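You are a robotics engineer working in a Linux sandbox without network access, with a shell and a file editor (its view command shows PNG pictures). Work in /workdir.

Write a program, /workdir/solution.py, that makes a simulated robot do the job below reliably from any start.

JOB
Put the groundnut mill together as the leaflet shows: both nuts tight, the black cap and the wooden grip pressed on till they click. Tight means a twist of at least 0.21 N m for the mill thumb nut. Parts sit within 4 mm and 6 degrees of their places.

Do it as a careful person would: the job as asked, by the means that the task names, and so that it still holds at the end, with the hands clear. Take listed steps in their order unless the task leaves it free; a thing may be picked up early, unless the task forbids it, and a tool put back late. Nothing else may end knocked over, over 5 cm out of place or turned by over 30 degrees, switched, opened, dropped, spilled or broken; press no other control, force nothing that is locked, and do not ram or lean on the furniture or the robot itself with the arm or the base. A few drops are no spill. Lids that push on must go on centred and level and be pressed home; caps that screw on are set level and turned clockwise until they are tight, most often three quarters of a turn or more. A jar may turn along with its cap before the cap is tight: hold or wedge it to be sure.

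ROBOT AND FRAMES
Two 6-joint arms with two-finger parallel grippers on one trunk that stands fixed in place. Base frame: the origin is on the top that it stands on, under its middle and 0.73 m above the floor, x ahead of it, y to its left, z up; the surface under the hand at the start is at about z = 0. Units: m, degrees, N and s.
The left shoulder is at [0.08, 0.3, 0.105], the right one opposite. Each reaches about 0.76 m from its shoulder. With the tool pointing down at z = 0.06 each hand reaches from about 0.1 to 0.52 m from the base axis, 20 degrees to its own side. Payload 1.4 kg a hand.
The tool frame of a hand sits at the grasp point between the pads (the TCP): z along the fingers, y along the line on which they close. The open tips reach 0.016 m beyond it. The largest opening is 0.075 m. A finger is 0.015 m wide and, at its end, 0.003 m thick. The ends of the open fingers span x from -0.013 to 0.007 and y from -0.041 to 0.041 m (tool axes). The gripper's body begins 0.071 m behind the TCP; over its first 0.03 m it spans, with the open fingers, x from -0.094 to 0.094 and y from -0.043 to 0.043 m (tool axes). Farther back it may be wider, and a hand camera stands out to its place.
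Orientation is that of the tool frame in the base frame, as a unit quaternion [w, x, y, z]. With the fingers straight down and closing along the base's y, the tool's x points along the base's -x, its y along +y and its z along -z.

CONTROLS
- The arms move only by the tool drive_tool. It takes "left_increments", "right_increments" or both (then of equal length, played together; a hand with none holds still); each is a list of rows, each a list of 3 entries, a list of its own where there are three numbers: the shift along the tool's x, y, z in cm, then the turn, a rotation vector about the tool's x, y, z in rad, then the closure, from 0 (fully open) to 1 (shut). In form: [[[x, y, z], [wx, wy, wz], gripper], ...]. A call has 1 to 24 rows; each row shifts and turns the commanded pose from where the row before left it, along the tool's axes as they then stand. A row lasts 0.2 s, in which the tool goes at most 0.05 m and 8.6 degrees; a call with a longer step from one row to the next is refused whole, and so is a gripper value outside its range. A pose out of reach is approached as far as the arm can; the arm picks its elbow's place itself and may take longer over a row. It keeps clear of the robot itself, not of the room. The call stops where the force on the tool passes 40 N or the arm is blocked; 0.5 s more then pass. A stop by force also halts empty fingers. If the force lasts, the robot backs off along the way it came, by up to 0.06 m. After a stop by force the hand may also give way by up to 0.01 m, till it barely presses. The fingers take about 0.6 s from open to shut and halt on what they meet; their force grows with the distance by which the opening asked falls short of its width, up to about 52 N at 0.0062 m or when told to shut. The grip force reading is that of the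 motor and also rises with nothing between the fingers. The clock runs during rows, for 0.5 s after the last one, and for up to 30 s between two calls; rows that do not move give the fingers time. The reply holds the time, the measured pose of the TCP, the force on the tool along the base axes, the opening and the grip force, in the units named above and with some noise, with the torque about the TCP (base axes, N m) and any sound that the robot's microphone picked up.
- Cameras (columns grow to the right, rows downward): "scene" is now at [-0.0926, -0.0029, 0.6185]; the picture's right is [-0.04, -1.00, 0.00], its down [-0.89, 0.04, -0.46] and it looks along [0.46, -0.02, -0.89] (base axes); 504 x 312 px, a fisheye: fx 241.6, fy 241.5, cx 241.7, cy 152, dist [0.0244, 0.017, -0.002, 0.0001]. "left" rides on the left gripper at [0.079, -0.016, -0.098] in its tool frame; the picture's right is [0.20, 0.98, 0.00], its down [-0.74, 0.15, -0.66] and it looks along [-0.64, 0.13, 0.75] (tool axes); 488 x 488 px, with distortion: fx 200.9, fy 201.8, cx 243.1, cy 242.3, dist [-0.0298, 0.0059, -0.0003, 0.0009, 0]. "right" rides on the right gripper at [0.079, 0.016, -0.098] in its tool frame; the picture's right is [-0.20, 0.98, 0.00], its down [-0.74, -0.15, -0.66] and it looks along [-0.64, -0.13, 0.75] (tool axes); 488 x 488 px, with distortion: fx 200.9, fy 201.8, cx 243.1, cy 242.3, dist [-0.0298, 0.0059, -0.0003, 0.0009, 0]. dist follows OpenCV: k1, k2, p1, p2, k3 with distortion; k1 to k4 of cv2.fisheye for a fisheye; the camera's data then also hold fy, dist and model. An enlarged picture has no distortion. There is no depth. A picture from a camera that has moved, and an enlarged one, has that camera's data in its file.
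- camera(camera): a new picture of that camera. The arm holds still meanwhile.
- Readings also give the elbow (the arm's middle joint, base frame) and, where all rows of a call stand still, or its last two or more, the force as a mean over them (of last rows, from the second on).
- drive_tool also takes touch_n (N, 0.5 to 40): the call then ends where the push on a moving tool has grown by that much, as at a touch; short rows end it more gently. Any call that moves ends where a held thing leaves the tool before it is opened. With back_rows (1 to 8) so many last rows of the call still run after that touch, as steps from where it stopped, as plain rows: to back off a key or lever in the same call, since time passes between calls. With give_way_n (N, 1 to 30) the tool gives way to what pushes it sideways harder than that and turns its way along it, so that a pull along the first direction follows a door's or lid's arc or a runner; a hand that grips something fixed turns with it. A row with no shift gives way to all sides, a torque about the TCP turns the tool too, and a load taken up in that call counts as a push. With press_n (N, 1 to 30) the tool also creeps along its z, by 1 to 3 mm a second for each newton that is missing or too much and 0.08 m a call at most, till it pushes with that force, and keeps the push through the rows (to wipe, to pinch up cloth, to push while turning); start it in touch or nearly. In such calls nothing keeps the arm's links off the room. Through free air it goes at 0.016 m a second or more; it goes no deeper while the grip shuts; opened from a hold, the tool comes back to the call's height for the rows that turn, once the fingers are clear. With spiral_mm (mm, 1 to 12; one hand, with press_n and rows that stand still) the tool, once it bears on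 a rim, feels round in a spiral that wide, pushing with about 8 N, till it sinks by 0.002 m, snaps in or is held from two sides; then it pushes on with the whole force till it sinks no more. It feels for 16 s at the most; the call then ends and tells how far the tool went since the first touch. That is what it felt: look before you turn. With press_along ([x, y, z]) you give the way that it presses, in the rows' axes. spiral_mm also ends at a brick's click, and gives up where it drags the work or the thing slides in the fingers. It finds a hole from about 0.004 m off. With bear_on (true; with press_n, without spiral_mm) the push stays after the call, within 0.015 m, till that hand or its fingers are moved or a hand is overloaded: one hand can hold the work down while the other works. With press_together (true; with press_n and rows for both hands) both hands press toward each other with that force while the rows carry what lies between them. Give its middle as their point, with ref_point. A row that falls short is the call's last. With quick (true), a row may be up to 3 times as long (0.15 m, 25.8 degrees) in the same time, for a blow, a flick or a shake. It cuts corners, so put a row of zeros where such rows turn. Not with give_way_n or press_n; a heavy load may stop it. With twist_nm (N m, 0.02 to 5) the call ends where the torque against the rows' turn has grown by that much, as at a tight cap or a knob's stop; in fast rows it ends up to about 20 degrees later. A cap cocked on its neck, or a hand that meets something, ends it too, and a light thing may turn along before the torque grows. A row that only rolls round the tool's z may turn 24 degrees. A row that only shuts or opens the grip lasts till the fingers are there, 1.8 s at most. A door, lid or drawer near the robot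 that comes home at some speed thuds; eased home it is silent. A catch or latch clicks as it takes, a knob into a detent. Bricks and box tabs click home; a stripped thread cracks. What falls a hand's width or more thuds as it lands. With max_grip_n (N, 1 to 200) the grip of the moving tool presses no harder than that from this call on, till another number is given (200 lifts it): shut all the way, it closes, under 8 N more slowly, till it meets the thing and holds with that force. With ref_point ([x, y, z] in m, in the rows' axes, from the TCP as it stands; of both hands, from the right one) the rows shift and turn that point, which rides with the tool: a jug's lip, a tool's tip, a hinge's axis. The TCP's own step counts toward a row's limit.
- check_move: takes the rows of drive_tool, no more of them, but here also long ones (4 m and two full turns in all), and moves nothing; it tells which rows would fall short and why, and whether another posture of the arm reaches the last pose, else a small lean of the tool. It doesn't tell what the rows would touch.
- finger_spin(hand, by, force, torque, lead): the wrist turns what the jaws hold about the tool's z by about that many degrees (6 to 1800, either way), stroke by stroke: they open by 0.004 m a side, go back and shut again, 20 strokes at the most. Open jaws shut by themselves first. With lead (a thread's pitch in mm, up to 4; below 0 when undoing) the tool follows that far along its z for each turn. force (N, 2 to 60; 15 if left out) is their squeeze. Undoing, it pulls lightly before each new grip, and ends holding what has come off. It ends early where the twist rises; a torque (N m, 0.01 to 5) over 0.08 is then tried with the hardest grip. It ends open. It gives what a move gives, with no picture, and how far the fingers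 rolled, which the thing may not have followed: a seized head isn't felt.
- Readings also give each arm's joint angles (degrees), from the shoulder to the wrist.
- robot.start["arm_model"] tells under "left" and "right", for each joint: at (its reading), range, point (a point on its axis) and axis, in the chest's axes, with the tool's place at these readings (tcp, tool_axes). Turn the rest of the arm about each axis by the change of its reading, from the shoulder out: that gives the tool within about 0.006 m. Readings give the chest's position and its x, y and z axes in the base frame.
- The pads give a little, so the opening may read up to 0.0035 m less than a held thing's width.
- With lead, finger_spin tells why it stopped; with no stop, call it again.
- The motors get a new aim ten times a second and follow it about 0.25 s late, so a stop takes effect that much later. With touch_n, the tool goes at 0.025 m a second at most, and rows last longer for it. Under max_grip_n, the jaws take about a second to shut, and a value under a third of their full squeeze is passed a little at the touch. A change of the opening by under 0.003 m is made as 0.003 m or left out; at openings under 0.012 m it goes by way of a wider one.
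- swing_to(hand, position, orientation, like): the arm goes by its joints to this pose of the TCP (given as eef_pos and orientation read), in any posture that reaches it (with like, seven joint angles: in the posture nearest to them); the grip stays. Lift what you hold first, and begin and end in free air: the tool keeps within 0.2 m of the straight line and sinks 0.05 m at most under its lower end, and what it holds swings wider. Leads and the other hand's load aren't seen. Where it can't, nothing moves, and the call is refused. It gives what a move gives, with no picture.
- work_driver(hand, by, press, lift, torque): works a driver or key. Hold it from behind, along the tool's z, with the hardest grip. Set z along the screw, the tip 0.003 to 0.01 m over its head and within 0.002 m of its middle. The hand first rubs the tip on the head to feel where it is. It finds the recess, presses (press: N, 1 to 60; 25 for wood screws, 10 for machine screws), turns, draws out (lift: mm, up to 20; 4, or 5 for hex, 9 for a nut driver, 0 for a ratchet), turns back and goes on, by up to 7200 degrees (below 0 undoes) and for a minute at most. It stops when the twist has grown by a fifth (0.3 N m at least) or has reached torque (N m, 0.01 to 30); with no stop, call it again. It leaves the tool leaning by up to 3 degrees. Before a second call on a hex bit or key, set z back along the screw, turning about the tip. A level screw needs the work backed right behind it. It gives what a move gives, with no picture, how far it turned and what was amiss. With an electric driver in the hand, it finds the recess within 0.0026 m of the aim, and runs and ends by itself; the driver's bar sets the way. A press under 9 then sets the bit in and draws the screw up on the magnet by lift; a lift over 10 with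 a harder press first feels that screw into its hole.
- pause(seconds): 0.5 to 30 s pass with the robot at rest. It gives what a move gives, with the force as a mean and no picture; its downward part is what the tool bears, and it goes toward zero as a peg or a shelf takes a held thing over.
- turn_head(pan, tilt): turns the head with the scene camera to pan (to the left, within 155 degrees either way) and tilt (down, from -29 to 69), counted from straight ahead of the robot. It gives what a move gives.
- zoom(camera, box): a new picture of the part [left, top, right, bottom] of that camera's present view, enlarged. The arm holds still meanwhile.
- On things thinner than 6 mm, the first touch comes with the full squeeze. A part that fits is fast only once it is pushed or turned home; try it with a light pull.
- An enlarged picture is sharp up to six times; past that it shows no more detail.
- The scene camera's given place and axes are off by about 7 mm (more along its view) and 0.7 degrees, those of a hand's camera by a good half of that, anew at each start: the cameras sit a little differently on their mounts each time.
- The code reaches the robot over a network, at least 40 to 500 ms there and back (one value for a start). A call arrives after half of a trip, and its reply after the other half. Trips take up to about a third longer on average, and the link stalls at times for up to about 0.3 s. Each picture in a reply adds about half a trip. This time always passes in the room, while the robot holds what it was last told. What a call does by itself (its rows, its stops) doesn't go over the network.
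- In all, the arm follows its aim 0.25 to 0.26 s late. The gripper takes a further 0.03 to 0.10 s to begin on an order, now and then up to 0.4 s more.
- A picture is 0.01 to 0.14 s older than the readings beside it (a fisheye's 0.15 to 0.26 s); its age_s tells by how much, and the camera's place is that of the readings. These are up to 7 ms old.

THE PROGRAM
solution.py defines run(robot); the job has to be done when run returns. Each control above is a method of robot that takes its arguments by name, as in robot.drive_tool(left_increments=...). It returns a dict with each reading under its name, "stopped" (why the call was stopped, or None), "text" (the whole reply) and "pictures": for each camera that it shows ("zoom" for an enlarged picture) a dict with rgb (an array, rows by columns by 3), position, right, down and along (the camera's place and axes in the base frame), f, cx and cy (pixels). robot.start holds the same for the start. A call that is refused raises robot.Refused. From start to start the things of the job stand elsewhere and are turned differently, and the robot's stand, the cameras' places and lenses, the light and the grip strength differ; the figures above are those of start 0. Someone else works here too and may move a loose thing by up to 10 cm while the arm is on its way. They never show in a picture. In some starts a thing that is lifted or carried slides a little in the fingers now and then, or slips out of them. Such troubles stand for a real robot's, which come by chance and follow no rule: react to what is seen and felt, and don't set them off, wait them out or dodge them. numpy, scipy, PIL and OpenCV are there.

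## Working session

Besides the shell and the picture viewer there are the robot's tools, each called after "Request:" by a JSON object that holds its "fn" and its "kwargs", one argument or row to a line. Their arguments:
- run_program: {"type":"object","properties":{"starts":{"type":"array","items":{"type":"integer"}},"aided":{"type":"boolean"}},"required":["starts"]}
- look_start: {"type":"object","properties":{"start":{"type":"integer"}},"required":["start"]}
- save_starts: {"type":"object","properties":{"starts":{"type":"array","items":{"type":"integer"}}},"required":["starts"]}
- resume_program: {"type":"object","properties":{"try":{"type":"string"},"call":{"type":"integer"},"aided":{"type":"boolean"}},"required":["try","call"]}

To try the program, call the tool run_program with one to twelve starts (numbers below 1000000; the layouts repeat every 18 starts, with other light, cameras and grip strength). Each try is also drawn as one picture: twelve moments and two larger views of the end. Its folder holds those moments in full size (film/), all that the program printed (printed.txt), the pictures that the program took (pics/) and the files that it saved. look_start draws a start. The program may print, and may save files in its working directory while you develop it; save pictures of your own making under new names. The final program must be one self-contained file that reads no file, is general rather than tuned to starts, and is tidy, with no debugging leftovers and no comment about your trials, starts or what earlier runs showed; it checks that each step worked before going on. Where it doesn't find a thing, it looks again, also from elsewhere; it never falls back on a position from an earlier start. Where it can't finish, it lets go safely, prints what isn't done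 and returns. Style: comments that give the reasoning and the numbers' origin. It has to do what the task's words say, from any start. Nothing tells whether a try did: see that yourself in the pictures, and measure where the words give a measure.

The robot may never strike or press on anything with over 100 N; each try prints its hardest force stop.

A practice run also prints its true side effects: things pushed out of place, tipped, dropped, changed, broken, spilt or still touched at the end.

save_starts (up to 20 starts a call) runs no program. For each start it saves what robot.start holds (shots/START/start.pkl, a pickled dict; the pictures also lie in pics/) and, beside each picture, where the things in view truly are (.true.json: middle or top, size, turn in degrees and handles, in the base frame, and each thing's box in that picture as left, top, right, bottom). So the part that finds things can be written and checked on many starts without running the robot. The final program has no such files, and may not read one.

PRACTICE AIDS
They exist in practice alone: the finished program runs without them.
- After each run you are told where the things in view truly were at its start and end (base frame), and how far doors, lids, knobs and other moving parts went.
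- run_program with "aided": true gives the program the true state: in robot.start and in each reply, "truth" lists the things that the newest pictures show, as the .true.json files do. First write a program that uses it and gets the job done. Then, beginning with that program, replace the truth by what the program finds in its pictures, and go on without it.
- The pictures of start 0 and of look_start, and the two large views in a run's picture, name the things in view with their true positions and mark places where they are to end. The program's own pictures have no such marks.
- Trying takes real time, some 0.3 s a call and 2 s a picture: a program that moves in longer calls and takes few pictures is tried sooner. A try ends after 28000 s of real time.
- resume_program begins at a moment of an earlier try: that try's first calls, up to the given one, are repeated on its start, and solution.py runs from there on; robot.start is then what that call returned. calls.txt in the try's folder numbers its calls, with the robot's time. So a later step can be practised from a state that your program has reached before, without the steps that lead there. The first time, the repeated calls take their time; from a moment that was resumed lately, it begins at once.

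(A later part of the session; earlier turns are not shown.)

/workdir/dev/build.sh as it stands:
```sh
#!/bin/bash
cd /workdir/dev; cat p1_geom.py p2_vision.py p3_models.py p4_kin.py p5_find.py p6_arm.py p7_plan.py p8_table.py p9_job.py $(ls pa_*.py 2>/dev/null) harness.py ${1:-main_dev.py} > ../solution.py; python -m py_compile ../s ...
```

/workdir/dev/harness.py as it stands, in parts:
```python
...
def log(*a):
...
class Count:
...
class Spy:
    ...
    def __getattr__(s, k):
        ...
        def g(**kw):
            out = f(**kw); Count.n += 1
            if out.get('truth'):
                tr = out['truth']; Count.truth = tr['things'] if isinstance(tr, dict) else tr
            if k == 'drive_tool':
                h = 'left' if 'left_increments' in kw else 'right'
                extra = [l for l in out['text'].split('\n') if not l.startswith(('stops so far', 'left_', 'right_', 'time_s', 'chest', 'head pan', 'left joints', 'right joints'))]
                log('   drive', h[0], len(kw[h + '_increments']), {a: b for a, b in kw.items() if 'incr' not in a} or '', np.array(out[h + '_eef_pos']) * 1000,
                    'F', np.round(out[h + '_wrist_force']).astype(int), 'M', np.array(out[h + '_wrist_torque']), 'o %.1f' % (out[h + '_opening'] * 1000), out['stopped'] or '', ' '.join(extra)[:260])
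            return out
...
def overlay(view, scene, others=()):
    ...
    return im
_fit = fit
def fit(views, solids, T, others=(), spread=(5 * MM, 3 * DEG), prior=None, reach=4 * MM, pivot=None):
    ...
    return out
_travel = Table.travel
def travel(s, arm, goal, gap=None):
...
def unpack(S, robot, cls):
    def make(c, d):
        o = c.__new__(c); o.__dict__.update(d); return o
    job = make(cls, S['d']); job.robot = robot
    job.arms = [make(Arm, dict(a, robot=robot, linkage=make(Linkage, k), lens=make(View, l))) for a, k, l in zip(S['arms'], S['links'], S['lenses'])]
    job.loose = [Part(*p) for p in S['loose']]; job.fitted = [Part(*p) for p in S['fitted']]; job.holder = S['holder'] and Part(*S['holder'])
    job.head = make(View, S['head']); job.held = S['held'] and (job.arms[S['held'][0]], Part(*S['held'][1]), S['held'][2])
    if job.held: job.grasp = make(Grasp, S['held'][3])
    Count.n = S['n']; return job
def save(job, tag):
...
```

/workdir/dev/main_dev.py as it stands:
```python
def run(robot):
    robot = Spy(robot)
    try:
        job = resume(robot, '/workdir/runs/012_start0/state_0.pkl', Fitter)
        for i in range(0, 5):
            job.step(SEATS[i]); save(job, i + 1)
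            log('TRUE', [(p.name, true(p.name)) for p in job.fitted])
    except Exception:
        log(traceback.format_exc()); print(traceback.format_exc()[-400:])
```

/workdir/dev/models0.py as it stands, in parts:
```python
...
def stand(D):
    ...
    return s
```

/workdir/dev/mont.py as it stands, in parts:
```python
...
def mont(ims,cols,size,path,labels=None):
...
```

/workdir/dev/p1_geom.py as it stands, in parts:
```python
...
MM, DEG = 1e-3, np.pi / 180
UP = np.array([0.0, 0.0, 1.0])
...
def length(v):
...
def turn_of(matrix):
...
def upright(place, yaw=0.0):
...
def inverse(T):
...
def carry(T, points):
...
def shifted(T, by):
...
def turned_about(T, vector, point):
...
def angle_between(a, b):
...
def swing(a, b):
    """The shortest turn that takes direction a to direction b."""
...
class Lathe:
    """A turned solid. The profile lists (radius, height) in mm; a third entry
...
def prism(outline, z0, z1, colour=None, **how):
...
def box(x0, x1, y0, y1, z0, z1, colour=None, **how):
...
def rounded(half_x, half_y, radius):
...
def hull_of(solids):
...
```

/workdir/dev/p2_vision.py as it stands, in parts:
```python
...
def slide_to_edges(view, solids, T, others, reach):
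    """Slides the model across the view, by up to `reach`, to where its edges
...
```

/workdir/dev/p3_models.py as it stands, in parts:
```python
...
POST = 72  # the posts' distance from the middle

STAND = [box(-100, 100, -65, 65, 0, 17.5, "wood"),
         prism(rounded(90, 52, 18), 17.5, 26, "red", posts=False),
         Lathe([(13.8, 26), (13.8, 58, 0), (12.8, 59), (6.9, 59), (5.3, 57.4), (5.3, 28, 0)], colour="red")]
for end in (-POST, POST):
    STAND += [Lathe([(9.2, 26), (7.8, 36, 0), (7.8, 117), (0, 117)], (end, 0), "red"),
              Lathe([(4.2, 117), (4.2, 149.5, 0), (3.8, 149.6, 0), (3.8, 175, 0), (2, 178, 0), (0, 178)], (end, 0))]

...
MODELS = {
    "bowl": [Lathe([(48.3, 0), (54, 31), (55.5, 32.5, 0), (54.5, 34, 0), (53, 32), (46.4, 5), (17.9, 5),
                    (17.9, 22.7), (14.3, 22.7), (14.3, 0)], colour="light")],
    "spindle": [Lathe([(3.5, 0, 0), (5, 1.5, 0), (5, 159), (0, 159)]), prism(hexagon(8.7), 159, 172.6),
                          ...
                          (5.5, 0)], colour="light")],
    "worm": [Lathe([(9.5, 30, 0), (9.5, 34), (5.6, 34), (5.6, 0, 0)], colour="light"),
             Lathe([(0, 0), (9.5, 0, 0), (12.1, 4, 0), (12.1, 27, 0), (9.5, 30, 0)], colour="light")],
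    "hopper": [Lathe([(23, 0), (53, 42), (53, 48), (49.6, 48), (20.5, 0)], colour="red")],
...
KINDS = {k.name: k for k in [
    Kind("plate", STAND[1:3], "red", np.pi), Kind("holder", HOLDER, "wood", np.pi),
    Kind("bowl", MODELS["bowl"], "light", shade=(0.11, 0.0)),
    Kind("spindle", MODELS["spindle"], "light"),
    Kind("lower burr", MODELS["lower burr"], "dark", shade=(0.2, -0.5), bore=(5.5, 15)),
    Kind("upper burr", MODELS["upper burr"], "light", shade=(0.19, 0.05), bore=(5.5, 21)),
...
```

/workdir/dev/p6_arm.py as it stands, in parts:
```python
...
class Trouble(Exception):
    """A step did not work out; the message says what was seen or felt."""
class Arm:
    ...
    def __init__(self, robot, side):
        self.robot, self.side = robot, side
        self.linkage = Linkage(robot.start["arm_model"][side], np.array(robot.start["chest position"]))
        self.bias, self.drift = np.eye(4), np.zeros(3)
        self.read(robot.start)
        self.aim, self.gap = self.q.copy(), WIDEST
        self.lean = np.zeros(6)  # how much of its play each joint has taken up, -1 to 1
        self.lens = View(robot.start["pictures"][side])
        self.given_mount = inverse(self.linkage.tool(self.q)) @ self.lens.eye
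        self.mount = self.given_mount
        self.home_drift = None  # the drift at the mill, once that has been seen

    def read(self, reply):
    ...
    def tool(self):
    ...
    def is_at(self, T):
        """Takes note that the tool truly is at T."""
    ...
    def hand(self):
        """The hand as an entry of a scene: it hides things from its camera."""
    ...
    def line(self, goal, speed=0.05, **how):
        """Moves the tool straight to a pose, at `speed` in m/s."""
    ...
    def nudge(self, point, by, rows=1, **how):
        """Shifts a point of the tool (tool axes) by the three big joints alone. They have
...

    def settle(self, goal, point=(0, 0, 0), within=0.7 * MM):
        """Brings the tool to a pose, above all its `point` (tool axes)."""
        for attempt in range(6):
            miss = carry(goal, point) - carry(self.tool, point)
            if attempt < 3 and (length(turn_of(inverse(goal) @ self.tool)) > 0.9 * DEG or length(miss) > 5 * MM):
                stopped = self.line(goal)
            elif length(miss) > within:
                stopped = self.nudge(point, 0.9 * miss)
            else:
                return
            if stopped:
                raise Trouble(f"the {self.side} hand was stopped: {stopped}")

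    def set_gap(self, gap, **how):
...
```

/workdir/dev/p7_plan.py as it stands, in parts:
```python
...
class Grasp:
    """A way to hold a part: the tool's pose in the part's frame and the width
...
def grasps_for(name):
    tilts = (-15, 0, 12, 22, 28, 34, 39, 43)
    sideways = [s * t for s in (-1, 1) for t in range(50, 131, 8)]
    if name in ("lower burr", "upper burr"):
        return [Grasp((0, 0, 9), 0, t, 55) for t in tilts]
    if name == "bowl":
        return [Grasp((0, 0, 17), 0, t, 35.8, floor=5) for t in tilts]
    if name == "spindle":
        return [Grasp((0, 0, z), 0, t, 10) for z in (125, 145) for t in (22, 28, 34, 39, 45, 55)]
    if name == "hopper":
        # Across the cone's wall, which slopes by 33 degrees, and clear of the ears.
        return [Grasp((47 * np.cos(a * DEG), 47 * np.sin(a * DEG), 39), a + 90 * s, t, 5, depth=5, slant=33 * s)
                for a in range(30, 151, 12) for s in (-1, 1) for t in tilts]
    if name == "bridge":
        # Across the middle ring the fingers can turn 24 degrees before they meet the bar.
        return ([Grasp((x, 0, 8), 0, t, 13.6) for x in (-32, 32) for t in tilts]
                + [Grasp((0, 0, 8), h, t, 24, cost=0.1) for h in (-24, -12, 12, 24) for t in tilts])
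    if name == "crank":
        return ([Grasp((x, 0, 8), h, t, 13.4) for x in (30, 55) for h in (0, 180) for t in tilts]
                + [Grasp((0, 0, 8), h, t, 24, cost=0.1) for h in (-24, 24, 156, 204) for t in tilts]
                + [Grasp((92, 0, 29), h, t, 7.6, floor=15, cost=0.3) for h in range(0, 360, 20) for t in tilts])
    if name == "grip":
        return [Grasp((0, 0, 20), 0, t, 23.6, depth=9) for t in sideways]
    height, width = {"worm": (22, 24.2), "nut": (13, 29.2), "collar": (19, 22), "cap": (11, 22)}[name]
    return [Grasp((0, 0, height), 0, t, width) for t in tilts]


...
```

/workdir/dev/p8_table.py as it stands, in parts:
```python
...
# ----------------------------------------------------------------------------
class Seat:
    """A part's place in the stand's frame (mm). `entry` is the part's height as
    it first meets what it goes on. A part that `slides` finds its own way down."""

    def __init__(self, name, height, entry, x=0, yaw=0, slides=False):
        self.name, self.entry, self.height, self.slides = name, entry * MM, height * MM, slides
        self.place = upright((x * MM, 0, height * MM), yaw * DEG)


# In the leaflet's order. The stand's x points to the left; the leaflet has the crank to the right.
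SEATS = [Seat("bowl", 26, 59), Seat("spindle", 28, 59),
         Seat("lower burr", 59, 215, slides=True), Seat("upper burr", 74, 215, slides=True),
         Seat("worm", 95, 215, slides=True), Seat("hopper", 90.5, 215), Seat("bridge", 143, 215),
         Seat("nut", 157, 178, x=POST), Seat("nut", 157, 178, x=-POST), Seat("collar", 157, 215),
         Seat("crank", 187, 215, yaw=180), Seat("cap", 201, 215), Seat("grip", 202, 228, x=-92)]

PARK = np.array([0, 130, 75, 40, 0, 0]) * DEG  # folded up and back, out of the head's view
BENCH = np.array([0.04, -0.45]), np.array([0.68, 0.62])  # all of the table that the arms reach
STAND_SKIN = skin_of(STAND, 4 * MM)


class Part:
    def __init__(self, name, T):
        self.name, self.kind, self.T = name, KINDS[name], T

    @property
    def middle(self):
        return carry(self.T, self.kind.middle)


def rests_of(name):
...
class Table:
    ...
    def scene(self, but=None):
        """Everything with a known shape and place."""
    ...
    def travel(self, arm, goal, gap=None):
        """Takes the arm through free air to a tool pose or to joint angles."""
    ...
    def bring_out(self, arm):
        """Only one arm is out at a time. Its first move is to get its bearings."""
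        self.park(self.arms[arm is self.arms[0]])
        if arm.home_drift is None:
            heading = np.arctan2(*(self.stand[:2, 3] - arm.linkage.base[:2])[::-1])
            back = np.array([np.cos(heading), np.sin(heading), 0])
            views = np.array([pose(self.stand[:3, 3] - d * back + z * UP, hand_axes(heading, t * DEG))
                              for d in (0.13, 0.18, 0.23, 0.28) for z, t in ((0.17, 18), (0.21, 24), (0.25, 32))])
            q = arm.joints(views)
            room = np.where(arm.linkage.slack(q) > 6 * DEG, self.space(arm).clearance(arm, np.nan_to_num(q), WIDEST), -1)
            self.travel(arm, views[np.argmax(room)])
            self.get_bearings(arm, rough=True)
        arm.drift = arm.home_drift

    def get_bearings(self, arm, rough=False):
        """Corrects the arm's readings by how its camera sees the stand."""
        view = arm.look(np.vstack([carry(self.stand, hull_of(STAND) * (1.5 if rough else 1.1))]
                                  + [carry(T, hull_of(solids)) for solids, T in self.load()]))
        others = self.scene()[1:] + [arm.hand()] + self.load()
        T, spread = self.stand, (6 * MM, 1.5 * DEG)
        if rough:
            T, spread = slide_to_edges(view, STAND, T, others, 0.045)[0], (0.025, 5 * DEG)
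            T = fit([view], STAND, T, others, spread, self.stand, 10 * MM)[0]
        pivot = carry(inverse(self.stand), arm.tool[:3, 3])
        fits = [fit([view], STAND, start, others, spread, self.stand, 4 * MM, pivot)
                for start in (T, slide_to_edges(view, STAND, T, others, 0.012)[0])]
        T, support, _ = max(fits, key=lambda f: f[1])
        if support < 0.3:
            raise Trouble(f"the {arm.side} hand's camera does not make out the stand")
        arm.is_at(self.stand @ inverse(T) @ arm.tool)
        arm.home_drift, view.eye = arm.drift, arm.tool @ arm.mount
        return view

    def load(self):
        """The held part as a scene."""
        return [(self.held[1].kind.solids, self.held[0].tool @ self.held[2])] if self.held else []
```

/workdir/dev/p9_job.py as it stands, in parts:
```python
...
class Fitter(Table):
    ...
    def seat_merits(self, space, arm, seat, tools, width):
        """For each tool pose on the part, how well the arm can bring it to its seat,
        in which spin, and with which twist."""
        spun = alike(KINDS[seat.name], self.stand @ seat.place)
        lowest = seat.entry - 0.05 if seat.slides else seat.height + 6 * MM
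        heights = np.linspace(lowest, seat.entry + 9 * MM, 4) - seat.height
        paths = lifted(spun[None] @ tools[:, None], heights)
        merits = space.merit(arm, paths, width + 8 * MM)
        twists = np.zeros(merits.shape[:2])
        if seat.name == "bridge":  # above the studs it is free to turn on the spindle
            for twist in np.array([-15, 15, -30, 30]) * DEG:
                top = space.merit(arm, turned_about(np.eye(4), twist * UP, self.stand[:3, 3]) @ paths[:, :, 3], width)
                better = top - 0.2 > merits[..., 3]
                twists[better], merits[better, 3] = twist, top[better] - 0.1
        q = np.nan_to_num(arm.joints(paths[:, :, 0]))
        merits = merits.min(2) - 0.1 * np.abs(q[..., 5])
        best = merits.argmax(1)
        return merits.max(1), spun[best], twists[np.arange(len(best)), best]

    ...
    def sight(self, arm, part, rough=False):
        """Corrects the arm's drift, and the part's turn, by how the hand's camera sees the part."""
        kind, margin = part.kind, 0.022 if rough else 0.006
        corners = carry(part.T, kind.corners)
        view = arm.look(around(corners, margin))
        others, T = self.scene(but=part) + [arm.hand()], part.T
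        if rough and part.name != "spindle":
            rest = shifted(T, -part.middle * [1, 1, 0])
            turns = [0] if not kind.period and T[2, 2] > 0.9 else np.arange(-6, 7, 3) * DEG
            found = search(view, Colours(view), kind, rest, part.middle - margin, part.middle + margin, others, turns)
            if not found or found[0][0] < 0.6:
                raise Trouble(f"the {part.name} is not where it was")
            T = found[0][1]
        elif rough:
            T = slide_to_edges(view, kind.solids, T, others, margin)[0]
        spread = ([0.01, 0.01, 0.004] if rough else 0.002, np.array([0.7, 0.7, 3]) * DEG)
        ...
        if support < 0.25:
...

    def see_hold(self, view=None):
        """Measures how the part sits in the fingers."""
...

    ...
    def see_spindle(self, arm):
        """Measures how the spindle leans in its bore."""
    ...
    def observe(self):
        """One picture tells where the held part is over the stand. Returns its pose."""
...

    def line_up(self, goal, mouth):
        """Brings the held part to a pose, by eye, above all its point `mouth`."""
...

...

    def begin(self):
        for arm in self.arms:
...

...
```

View /tmp/m.png

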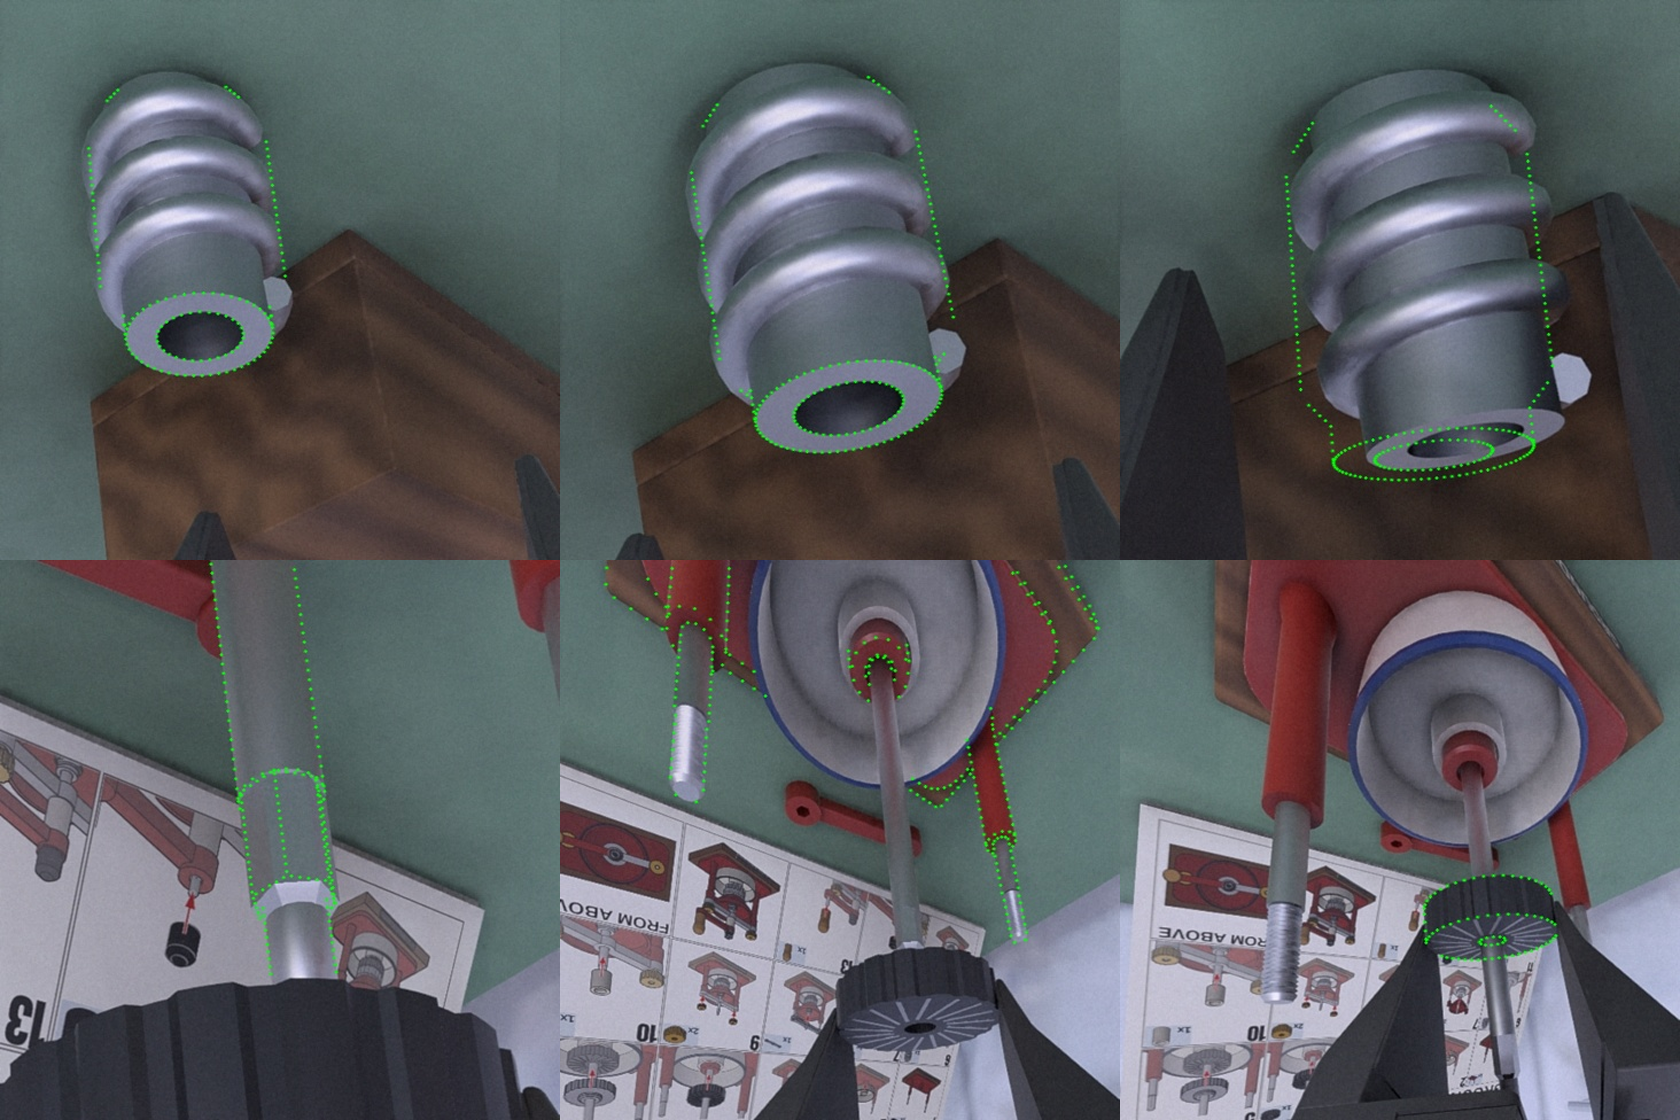

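```bash
cd /workdir/dev; python - <<'E'
s=open('p2_vision.py').read()
s+='''

def locate(view, solids, T, others, spread, reach, pivot=None):
    """Fits a model that may be up to `reach` from T. Returns its pose and support."""
    starts = (T, slide_to_edges(view, solids, T, others, reach)[0])
    return max((fit([view], solids, start, others, spread, T, 3 * MM, pivot)[:2] for start in starts),
               key=lambda f: f[1])
'''
open('p2_vision.py','w').write(s)

s=open('p3_models.py').read()
s=s.replace('''    "bowl": [Lathe([(48.3, 0), (54, 31), (55.5, 32.5, 0), (54.5, 34, 0), (53, 32), (46.4, 5), (17.9, 5),
                    (17.9, 22.7), (14.3, 22.7), (14.3, 0)], colour="light")],''','''    "bowl": [Lathe([(51, 0), (57, 32.7), (58.5, 34.3, 0), (57.5, 35.9, 0), (55.9, 33.8), (49, 5.3), (18.9, 5.3),
                    (18.9, 24), (15.1, 24), (15.1, 0)], colour="light")],''')
s=s.replace('''STAND = [box(-100, 100, -65, 65, 0, 17.5, "wood"),
         prism(rounded(90, 52, 18), 17.5, 26, "red", posts=False),
         Lathe([(13.8, 26), (13.8, 58, 0), (12.8, 59), (6.9, 59), (5.3, 57.4), (5.3, 28, 0)], colour="red")]''','''STAND = [box(-100, 100, -65, 65, 2, 19.5, "wood"),
         prism(rounded(90, 52, 18), 19.5, 28, "red", posts=False),
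         Lathe([(13.8, 28), (13.8, 61, 0), (12.8, 62), (6.9, 62), (5.3, 60.4), (5.3, 30, 0)], colour="red")]''')
s=s.replace("(9.2, 26), (7.8, 36, 0), (7.8, 117), (0, 117)","(9.2, 28), (7.8, 38, 0), (7.8, 119), (0, 119)").replace("(4.2, 117), (4.2, 149.5, 0), (3.8, 149.6, 0)","(4.2, 119), (4.2, 151.5, 0), (3.8, 151.6, 0)")
s=s.replace('''    "worm": [Lathe([(9.5, 30, 0), (9.5, 34), (5.6, 34), (5.6, 0, 0)], colour="light"),
             Lathe([(0, 0), (9.5, 0, 0), (12.1, 4, 0), (12.1, 27, 0), (9.5, 30, 0)], colour="light")],''','''    "worm": [Lathe([(0, 0), (9.5, 0), (9.5, 34), (5.6, 34), (5.6, 0, 0)], colour="light"),
             Lathe([(9.5, 3, 0), (12.1, 5, 0), (12.1, 27, 0), (9.5, 30, 0)], colour="light", outline=False)],''')
open('p3_models.py','w').write(s)

s=open('p7_plan.py').read()
s=s.replace("Grasp((0, 0, 17), 0, t, 35.8, floor=5)","Grasp((0, 0, 18), 0, t, 37.8, floor=5.3)").replace("0, t, 55) for","0, t, 56) for")
open('p7_plan.py','w').write(s)

s=open('p6_arm.py').read()
s=s.replace("within=0.7 * MM):","within=0.9 * MM):").replace("for attempt in range(6):\n            miss","for attempt in range(4):\n            miss").replace("if attempt < 3 and (","if attempt < 2 and (").replace("0.9 * miss)","miss * (1 if length(miss) > 2 * MM else 0.7))")
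s=s.replace("self.home_drift = None  # the drift at the mill, once that has been seen","self.at_mill = None  # bias and drift at the mill, once that has been seen")
open('p6_arm.py','w').write(s)

s=open('p8_table.py').read()
old=s[s.index("class Seat:"):s.index("PARK = ")]
new='''class Seat:
    """A part's place in the stand's frame (mm). On its way down the part passes `gates`:
    heights at which it meets a peg, each with the points of the part that must be on
    target there. A part that `slides` may be let go on the spindle above its place."""

    def __init__(self, name, height, gates, x=0, yaw=0, slides=False):
        self.name, self.height, self.slides = name, height * MM, slides
        self.gates = [(z * MM, np.array(mouths) * MM) for z, mouths in gates]
        self.top = self.gates[0][0] if name != "hopper" else TIP * MM  # above this it is clear of the mill
        self.place = upright((x * MM, 0, height * MM), yaw * DEG)


BOSS, STUD, TIP = 62, 178, 217  # the heights of the boss, the studs and the seated spindle
BORE = [(0, 0, 0)]
# In the leaflet's order. The stand's x points to the left; the leaflet has the crank to the right.
SEATS = [Seat("bowl", 30, [(BOSS, BORE)]),
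         Seat("spindle", 30, [(BOSS, BORE)]),
         Seat("lower burr", 62, [(TIP, BORE)], slides=True),
         Seat("upper burr", 77, [(TIP, BORE)], slides=True),
         Seat("worm", 98, [(TIP, BORE)], slides=True),
         Seat("hopper", 93, [(STUD - 26.5, [(-POST, 0, 26.5), (POST, 0, 26.5)])]),
         Seat("bridge", 145, [(TIP, BORE), (STUD, [(-POST, 0, 0), (POST, 0, 0)])]),
         Seat("nut", 159, [(STUD, BORE)], x=POST),
         Seat("nut", 159, [(STUD, BORE)], x=-POST),
         Seat("collar", 159, [(TIP, BORE)]),
         Seat("crank", 189, [(TIP, BORE)], yaw=180),
         Seat("cap", 204, [(TIP, BORE)]),
         Seat("grip", 204, [(230, BORE)], x=-92)]

'''
s=s.replace(old,new)
s=s.replace("if arm.home_drift is None:","if arm.at_mill is None:").replace("        arm.drift = arm.home_drift\n","        arm.bias, arm.drift = arm.at_mill\n")
old=s[s.index("        T, spread = self.stand, (6 * MM"):s.index("    def load(")]
new='''        if rough:
            T = slide_to_edges(view, STAND, self.stand, others, 0.045)[0]
            T = fit([view], STAND, T, others, (0.025, 5 * DEG), self.stand, 10 * MM)[0]
            arm.is_at(self.stand @ inverse(T) @ arm.tool)
            view.eye, others = arm.tool @ arm.mount, self.scene()[1:] + [arm.hand()] + self.load()
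        T, support = locate(view, STAND, self.stand, others, (6 * MM, 1.5 * DEG), 0.012,
                            carry(inverse(self.stand), arm.tool[:3, 3]))
        if support < 0.3:
            raise Trouble(f"the {arm.side} hand's camera does not make out the stand")
        arm.is_at(self.stand @ inverse(T) @ arm.tool)
        arm.at_mill, view.eye = (arm.bias, arm.drift), arm.tool @ arm.mount
        return view

'''
s=s.replace(old,new)
open('p8_table.py','w').write(s)

s=open('p9_job.py').read()
s=s.replace("lowest = seat.entry - 0.05 if","lowest = seat.top - 0.05 if").replace("seat.entry + 9 * MM, 4)","seat.top + 9 * MM, 4)")
old=s[s.index("        elif rough:"):s.index("    def see_hold(")]
new='''        spread = ([0.01, 0.01, 0.006] if rough else 0.004, np.array([1, 1, 3]) * DEG)
        T, support = locate(view, kind.solids, T, others, spread, 0.008 if rough else margin)
        if support < 0.25:
            raise Trouble(f"the {part.name} is not where it was")
        # The part rests level, so a tilt in the picture is the hand's.
        tilt = swing(T[:3, :3] @ part.T[2, :3], UP) * (part.name != "spindle")
        middle = carry(T, kind.middle)
        arm.is_at(shifted(turned_about(arm.tool, tilt, middle), part.middle - middle))
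        if kind.period or part.T[2, 2] < 0.9:
            part.T = turned_about(part.T, UP * turn_of(T @ inverse(part.T))[2], part.middle)

'''
s=s.replace(old,new).replace("0.022 if rough else 0.006","0.022 if rough else 0.008").replace("spread, 0.008 if rough else margin)","spread, margin if part.name == \"spindle\" else 0.008)")
old=s[s.index("    def line_up("):s.index("    def begin(self)")]
new='''    def line_up(self, goal, mouths):
        """Brings the held part to a pose, by eye, above all its points `mouths`.
        The arm scatters by most of a millimetre from one move to the next."""
        arm = self.held[0]
        for attempt in range(5):
            T = self.observe()
            miss = np.linalg.norm((carry(goal, mouths) - carry(T, mouths)) * [1, 1, 0.5], axis=1).max()
            if miss < (0.8 + 0.2 * attempt + 0.4 * (len(mouths) - 1)) * MM and angle_between(T[:3, 2], UP) < 1.5 * DEG:
                return
            arm.settle(goal @ inverse(self.held[2]), carry(self.held[2], mouths.mean(0)))

    def pass_gate(self, goal, mouths):
        """Starts the held part on a peg; `goal` is its pose as the two just meet."""
        arm = self.held[0]
        for x, y in ((0, 0), (0, 0), (1, 0), (-1, 0), (0, 1), (0, -1)):
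            self.line_up(shifted(goal, np.array([1.5 * x, 1.5 * y, 3]) * MM), mouths)
            point = carry(self.held[2], mouths.mean(0))
            arm.nudge(point, -11 * MM * UP, 3)
            sunk = goal[2, 3] - self.observe()[2, 3]
            log('  SUNK %.1f' % (sunk / MM))
            if sunk > 3 * MM:
                return
            arm.nudge(point, 11 * MM * UP, 2)
        raise Trouble(f"the {self.held[1].name} does not go on")

    def put_on(self, seat, move):
        arm, part, hold = self.held
        arm.bias, arm.drift = arm.at_mill
        off = np.zeros(3)

        def part_at(height, twist=0.0):
            lean = off * (height - 0.04) / 0.177
            return shifted(turned_about(move.target, twist * UP, move.target[:3, 3]), UP * (height - seat.height) + lean)

        self.travel(arm, part_at(seat.top + 15 * MM, move.twist) @ inverse(hold))
        self.observe()
        if seat.slides:
            off = (carry(self.see_spindle(arm), [0, 0, 0.187]) - self.stand[:3, 3]) * [1, 1, 0]
        for height, mouths in seat.gates:
            twist = move.twist if height == seat.top else 0.0
            if self.observe_height() - height > 0.02:
                arm.line(part_at(height + 6 * MM, twist) @ inverse(self.held[2]), touch_n=12)
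            else:
                arm.settle(part_at(height + 3 * MM, twist) @ inverse(self.held[2]), carry(self.held[2], mouths.mean(0)))
            self.pass_gate(part_at(height, twist), mouths)
        lowest = max(seat.top - 0.085, seat.height) if seat.slides else seat.height + 2 * MM
        arm.line(part_at(lowest) @ inverse(self.held[2]), 0.025, touch_n=12)
        log('  LOWERED %.1f' % ((self.observe()[2, 3] - lowest) / MM))
        arm.set_gap(self.grasp.width + 10 * MM)
        part.T, self.held = move.target, None
        self.fitted.append(part)
        arm.line(shifted(arm.tool, UP * (seat.top + 0.012 - lowest)))
        self.get_bearings(arm)

    def observe_height(self):
        return (self.held[0].tool @ self.held[2])[2, 3]

'''
s=s.replace(old,new)
open('p9_job.py','w').write(s)

s=open('harness.py').read()
old=s[s.index("_fit = fit"):s.index("_travel = Table.travel")]
new='''DUMP = open('views.pkl', 'wb')
def report(who, view, solids, T, sup, P, others, pivot):
    m = hull_of(solids).mean(0) if pivot is None else pivot
    name = next((k for k, v in KINDS.items() if v.solids is solids), 'stand' if solids is STAND else 'other')
    log('   ', who, name, 'sup %.2f' % sup, 'd', (carry(T, m) - carry(P, m)) * 1000, 'r', turn_of(T @ inverse(P)) / DEG)
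    cv2.imwrite(f'f{Count.n:04d}_{who}_{name.replace(" ", "")}.jpg', overlay(view, [(solids, T)], others)[..., ::-1])
    nm = lambda s: next((k for k, v in KINDS.items() if v.solids is s), 'stand' if s is STAND else s[1].top[0, 1])
    pickle.dump(dict(n=Count.n, who=who, name=name, png=cv2.imencode('.png', view.rgb)[1], focal=view.focal, centre=view.centre, eye=view.eye, T=T, sup=sup,
                     others=[(nm(s), X) for s, X in others], truth=Count.truth), DUMP); DUMP.flush()
def caller():
    who = sys._getframe(2)
    while who.f_code.co_name.startswith('<'): who = who.f_back
    return who.f_code.co_name
_fit = fit
def fit(views, solids, T, others=(), spread=(5 * MM, 3 * DEG), prior=None, reach=4 * MM, pivot=None):
    out = _fit(views, solids, T, others, spread, prior, reach, pivot)
    if caller() not in ('judged', 'find_stand', 'locate', 'get_bearings'):
        report(caller(), views[0], solids, out[0], out[1], T if prior is None else prior, others, pivot)
    return out
_locate = locate
def locate(view, solids, T, others, spread, reach, pivot=None):
    out = _locate(view, solids, T, others, spread, reach, pivot)
    report(caller(), view, solids, out[0], out[1], T, others, pivot); return out
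'''
s=s.replace(old,new)
s=s.replace("    Count.n = S['n']; return job","    for a in job.arms:\n        if not hasattr(a, 'at_mill'): a.at_mill = None\n    Count.n = S['n']; return job")
s=s.replace("' '.join(extra)[:260])","' '.join(extra).split('stopped in row')[0][:200])")
open('harness.py','w').write(s)
E
sed -i 's/range(0, 5)/range(0, 7)/' main_dev.py; ./build.sh
cat > /workdir/dev/lg <<'E'
#!/bin/bash
# lg RUN [from] [to] [grep -v pattern]
d=$(ls -d /workdir/runs/$1* | head -1)
awk -F'[][]' -v a=${2:-0} -v b=${3:-99999} '$2+0>=a && $2+0<=b || $0 !~ /^\[/' $d/log.txt | grep -Ev "${4:-  drive|get_bearings|see_hold|travel}" | sed 's/  */ /g' | cut -c1-${W:-170}
E
cat > /workdir/dev/pic <<'E'
#!/usr/bin/env python
# pic RUN size cols pattern...
import sys,glob,cv2
sys.path.insert(0,'/workdir/dev'); from mont import mont
d=sorted(glob.glob('/workdir/runs/'+sys.argv[1]+'*'))[0]
fs=[f for p in sys.argv[4:] for f in sorted(glob.glob(d+'/'+p+'*'))]
mont([cv2.imread(f)[...,::-1] for f in fs],int(sys.argv[3]),int(sys.argv[2]),'/tmp/m.png',[f.split('/')[-1][:-4] for f in fs]); print(len(fs))
E
chmod +x lg pic
```

```text
(no output)
```

Request:
{"fn": "resume_program", "kwargs": {
  "try": "012_start0",
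  "call": 14,
  "aided": true
}}

```text
start 0: the program ran to its end; ended at 22 s after 3 calls; force stops 0; side effects: none; picture: runs/014_start0/film.png
truly, at the start (base frame, m): paste bowl middle [0.405, 0.283, 0.017], turned -98.0 degrees; mill spindle middle [0.418, -0.19, 0.1], turned -92.0 degrees; lower burr middle [0.153, -0.037, 0.008], turned 146.0 degrees; upper burr middle [0.243, -0.178, 0.011], turned -37.0 degrees; feed worm middle [0.384, -0.265, 0.017], turned 147.0 degrees; mill hopper middle [0.219, 0.271, 0.026], turned -176.0 degrees; bridge bar middle [0.127, 0.089, 0.007], turned 143.0 degrees; spacer collar middle [0.243, -0.285, 0.015], turned 36.0 degrees; mill crank middle [0.477, 0.083, 0.021], turned 99.0 degrees; mill thumb nut middle [0.346, -0.145, 0.01], turned -18.0 degrees; mill thumb nut middle [0.45, -0.318, 0.01], turned 32.0 degrees; spindle cap middle [0.256, -0.098, 0.01], turned -14.0 degrees; crank grip middle [0.603, -0.266, 0.014], turned -25.0 degrees; little burner cap middle [0.425, -0.385, 0.008], turned -90.0 degrees; spindle holder middle [0.418, -0.19, 0.023], turned -92.0 degrees; burner crown middle [0.425, -0.48, 0.011], turned -90.0 degrees
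truly, at the end (base frame, m): paste bowl middle [0.405, 0.283, 0.017], turned -98.0 degrees; mill spindle middle [0.418, -0.19, 0.1], turned -92.0 degrees; lower burr middle [0.153, -0.037, 0.008], turned 146.0 degrees; upper burr middle [0.243, -0.178, 0.011], turned -37.0 degrees; feed worm middle [0.384, -0.265, 0.017], turned 147.0 degrees; mill hopper middle [0.219, 0.271, 0.026], turned -176.0 degrees; bridge bar middle [0.127, 0.089, 0.007], turned 143.0 degrees; spacer collar middle [0.243, -0.285, 0.015], turned 36.0 degrees; mill crank middle [0.477, 0.083, 0.021], turned 99.0 degrees; mill thumb nut middle [0.346, -0.145, 0.01], turned -18.0 degrees; mill thumb nut middle [0.45, -0.318, 0.01], turned 32.0 degrees; spindle cap middle [0.256, -0.098, 0.01], turned -14.0 degrees; crank grip middle [0.603, -0.266, 0.014], turned -25.0 degrees; mill stand middle [0.355, 0.02, 0.089], turned -90.0 degrees; spindle holder middle [0.418, -0.19, 0.023], turned -92.0 degrees; leaflet middle [0.634, 0.094, 0.133], turned -88.0 degrees
 others=[(nm(s), X) for s, X in others], truth=Count.truth), DUMP); DUMP.flush()
             ~~^^^
  File "solution.py", line 1562, in <lambda>
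    nm = lambda s: next((k for k, v in KINDS.items() if v.solids is s), 'stand' if s is STAND else s[1].top[0, 1])
                                                                                                   ~^^^
IndexError: list index out of range
```

```bash
cd /workdir/dev; python - <<'E'
s=open('harness.py').read()
s=s.replace("nm = lambda s: next((k for k, v in KINDS.items() if v.solids is s), 'stand' if s is STAND else s[1].top[0, 1])","nm = lambda s: next((k for k, v in KINDS.items() if v.solids is s), None) or ('stand' if s is STAND else (abs(s[1].top[0, 1]) + 0.0006) * 2)")
open('harness.py','w').write(s)
E
./build.sh; python -m pyflakes ../solution.py 2>&1 | head
```

```text
python3.13: No module named pyflakes
```

Request:
{"fn": "resume_program", "kwargs": {
  "try": "012_start0",
  "call": 14,
  "aided": true
}}

```text
start 0: the program ran to its end; ended at 101 s after 56 calls; force stops 0; side effects: ml spindle is still touched; picture: runs/015_start0/film.png
truly, at the start (base frame, m): paste bowl middle [0.405, 0.283, 0.017], turned -98.0 degrees; mill spindle middle [0.418, -0.19, 0.1], turned -92.0 degrees; lower burr middle [0.153, -0.037, 0.008], turned 146.0 degrees; upper burr middle [0.243, -0.178, 0.011], turned -37.0 degrees; feed worm middle [0.384, -0.265, 0.017], turned 147.0 degrees; mill hopper middle [0.219, 0.271, 0.026], turned -176.0 degrees; bridge bar middle [0.127, 0.089, 0.007], turned 143.0 degrees; spacer collar middle [0.243, -0.285, 0.015], turned 36.0 degrees; mill crank middle [0.477, 0.083, 0.021], turned 99.0 degrees; mill thumb nut middle [0.346, -0.145, 0.01], turned -18.0 degrees; mill thumb nut middle [0.45, -0.318, 0.01], turned 32.0 degrees; spindle cap middle [0.256, -0.098, 0.01], turned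 -14.0 degrees; crank grip middle [0.603, -0.266, 0.014], turned -25.0 degrees; little burner cap middle [0.425, -0.385, 0.008], turned -90.0 degrees; spindle holder middle [0.418, -0.19, 0.023], turned -92.0 degrees; burner crown middle [0.425, -0.48, 0.011], turned -90.0 degrees
truly, at the end (base frame, m): paste bowl middle [0.365, -0.005, 0.047], turned -153.0 degrees; mill spindle middle [0.337, 0.019, 0.152], turned -61.0 degrees; lower burr middle [0.153, -0.037, 0.008], turned 146.0 degrees; upper burr middle [0.243, -0.178, 0.011], turned -37.0 degrees; feed worm middle [0.384, -0.265, 0.017], turned 147.0 degrees; mill hopper middle [0.219, 0.271, 0.026], turned -176.0 degrees; bridge bar middle [0.127, 0.089, 0.007], turned 143.0 degrees; spacer collar middle [0.243, -0.285, 0.015], turned 36.0 degrees; mill crank middle [0.477, 0.083, 0.021], turned 99.0 degrees; mill thumb nut middle [0.346, -0.145, 0.01], turned -18.0 degrees; mill thumb nut middle [0.45, -0.318, 0.01], turned 32.0 degrees; spindle cap middle [0.256, -0.098, 0.01], turned -14.0 degrees; crank grip middle [0.603, -0.266, 0.014], turned -25.0 degrees; mill stand middle [0.364, -0.004, 0.089], turned -105.0 degrees; spindle holder middle [0.418, -0.19, 0.023], turned -92.0 degrees; leaflet middle [0.634, 0.094, 0.133], turned -88.0 degrees
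1 50;  "solution.py", line 1585, in observe
    T = _observe(s); p = s.held[1]
  File "solution.py", line 1446, in observe
    self.see_hold(self.get_bearings(arm))
                  ~~~~~~~~~~~~~~~~~^^^^^
  File "solution.py", line 1278, in get_bearings
    raise Trouble(f"the {arm.side} hand's camera does not make out the stand")
<run_path>.Trouble: the right hand's camera does not make out the stand
```

```bash
cd /workdir/dev; ./lg 015
```

```text
[14] === TAKE bowl left merit 0.55 at [401.54 283.62 18.02] head -0 tilt 22 -> head -40 tilt 22 pt [ 0. 0. 18.] twist 0
[19] sight bowl sup 0.60 d [ 1.95 0.19 -4. ] r [ 0.41 -0.53 -0.01]
[21] sight bowl sup 0.51 d [ 0.59 -0.68 0.26] r [ 0. -0.1 0. ]
[23] sight bowl sup 0.53 d [-0.16 -0.12 0.21] r [-0.27 1.84 -0.01]
[31] OBS bowl origin-stand [ 1.34 0.8 80.36] lean [-1.76 -0.48] yaw -40.0 mid [357.55 22.21 98.3 ] TRUE [357, 21, 98] yaw -138 tilt 2
[34] OBS bowl origin-stand [-0.34 0.74 65.3 ] lean [0.69 1.44] yaw -39.6 mid [356.64 22.75 83.25] TRUE [356, 21, 83] yaw -137 tilt 1
[38] OBS bowl origin-stand [ 0.16 1.51 64.33] lean [0.71 0.18] yaw -39.2 mid [357.14 23.13 82.28] TRUE [357, 22, 82] yaw -137 tilt 1
[43] OBS bowl origin-stand [-0.13 0.28 63.6 ] lean [-0.47 -0.07] yaw -39.5 mid [356.48 21.82 81.55] TRUE [356, 20, 81] yaw -137 tilt 1
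[45] OBS bowl origin-stand [-0.06 -0.3 57.25] lean [ 0.22 -0.65] yaw -39.6 mid [356.77 21.06 75.2 ] TRUE [357, 20, 75] yaw -137 tilt 1
[45] SUNK 4.7
[47] OBS bowl origin-stand [-1.69 1.51 31.55] lean [ 0.32 -0.72] yaw -39.7 mid [355.17 22.84 49.5 ] TRUE [355, 21, 49] yaw -137 tilt 1
[47] LOWERED -0.4
[50] #### saved 1
[50] TRUE [('bowl', '[355, 22, 47] yaw -137 tilt 0')]
[50] === TAKE spindle right merit 0.98 at [ 419.16 -187.39 99.46] head 18 tilt 28 -> head 50 tilt 28 pt [ 0. 0. 125.] twist 0
[57] sight spindle sup 0.59 d [23.79 4.51 16.64] r [-2.87 -0.39 0.22]
[60] sight spindle sup 0.53 d [ 0.29 -5.7 -0.98] r [-2.57 -0.53 2.63]
[62] sight spindle sup 0.59 d [-0.26 -0.88 -0.32] r [-2.75 -0.42 -0.36]
[70] Traceback (most recent call last):
 File "solution.py", line 1622, in run
 job.step(SEATS[i]); save(job, i + 1)
 ~~~~~~~~^^^^^^^^^^
 File "solution.py", line 1519, in step
 self.put_on(seat, move)
 ~~~~~~~~~~~^^^^^^^^^^^^
 File "solution.py", line 1484, in put_on
 self.observe()
 ~~~~~~~~~~~~^^
 File "solution.py", line 1585, in observe
 T = _observe(s); p = s.held[1]
 File "solution.py", line 1446, in observe
 ~~~~~~~~~~~~~~~~~^^^^^
 raise Trouble(f"the {arm.side} hand's camera does not make out the stand")
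<run_path>.Trouble: the right hand's camera does not make out the stand
```

```bash
cd /workdir/dev; ./pic 015 480 4 f0055 f0057 f0060 f0062 f0066 f0067 f0068 f0070; ./lg 015 51 70 xxx | head -40
```

```text
6
[51] drive l 24 [375.9 169.9 408.8] F [ 0 0 -1] M [0.01 0.15 0.08] o 74.8 
[52] drive l 10 [296. 299.2 535.9] F [ 0 -3 0] M [-0.02 0.11 0.04] o 74.8 
[52] travel left q [ -0. 130. 75. 40. -0. 1.] t 7.2
[53] drive r 24 [269.4 -75.7 168.1] F [-2 -4 -3] M [ 0.06 -0.03 0.05] o 75.0 
[54] drive r 1 [269.2 -76.4 167.6] F [-3 -4 -3] M [ 0.08 -0.01 0.05] o 75.0 
[54] travel right q [47. 89. 79. 82. -1. 1.] t 3.1
[55] get_bearings stand sup 0.58 d [-10.07 1.13 -8.91] r [ 2.13 -2.07 -4.89]
[56] drive r 15 [ 380. -185.4 179.3] F [-5 -1 -4] M [-0.08 0.08 -0.08] o 27.5 
[56] travel right q [18. 94. 85. 68. -2. 17.] t 2.0
[57] sight spindle sup 0.59 d [23.79 4.51 16.64] r [-2.87 -0.39 0.22]
[58] drive r 4 [ 406.2 -183.9 184.1] F [-6 -2 -4] M [ 0.02 -0.03 -0.09] o 27.5 
[59] drive r 2 [ 408.5 -183. 185.2] F [-6 -1 -4] M [ 0.01 -0.1 -0.04] o 27.5 
[60] sight spindle sup 0.53 d [ 0.29 -5.7 -0.98] r [-2.57 -0.53 2.63]
[61] drive r 5 {'touch_n': 25} [ 425.2 -185.8 156. ] F [-1 1 2] M [-0.04 0.11 -0.09] o 27.5 
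[62] sight spindle sup 0.59 d [-0.26 -0.88 -0.32] r [-2.75 -0.42 -0.36]
[63] drive r 2 [ 423.3 -188.4 151.3] F [ 0 2 -1] M [-0.03 0.07 -0.04] o 27.5 
[64] drive r 2 [ 425.9 -189.1 155. ] F [5 2 2] M [ 0.01 0.02 -0.06] o 27.5 
[65] drive r 2 [ 424.2 -188.7 152.7] F [6 2 3] M [ 0. 0.04 -0.07] o 27.5 
[66] drive r 1 [ 424.4 -189.1 152.5] F [0 0 0] M [ 0.03 -0.1 -0.05] o 9.0 
[67] drive r 7 [ 419.9 -190.8 200.6] F [-7 -1 -6] M [ 0.05 -0.08 -0.03] o 9.0 
[68] see_hold spindle sup 0.78 d [ 0.68 -1.08 -0.59] r [ 0.89 -0.31 -0.48]
[69] drive r 17 [337.3 32.1 206.9] F [6 6 4] M [-0.12 0.01 0.01] o 9.0 
[69] travel right q [49. 69. 49. 80. -1. 18.] t 3.2
[70] get_bearings stand sup 0.16 d [-3.02 -1.91 -2.41] r [ 0.35 -1.88 1.64]
[70] Traceback (most recent call last):
 File "solution.py", line 1622, in run
 job.step(SEATS[i]); save(job, i + 1)
 ~~~~~~~~^^^^^^^^^^
 File "solution.py", line 1519, in step
 self.put_on(seat, move)
 ~~~~~~~~~~~^^^^^^^^^^^^
 File "solution.py", line 1484, in put_on
 self.observe()
 ~~~~~~~~~~~~^^
 File "solution.py", line 1585, in observe
 T = _observe(s); p = s.held[1]
 File "solution.py", line 1446, in observe
 self.see_hold(self.get_bearings(arm))
 ~~~~~~~~~~~~~~~~~^^^^^
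 File "solution.py", line 1278, in get_bearings
```

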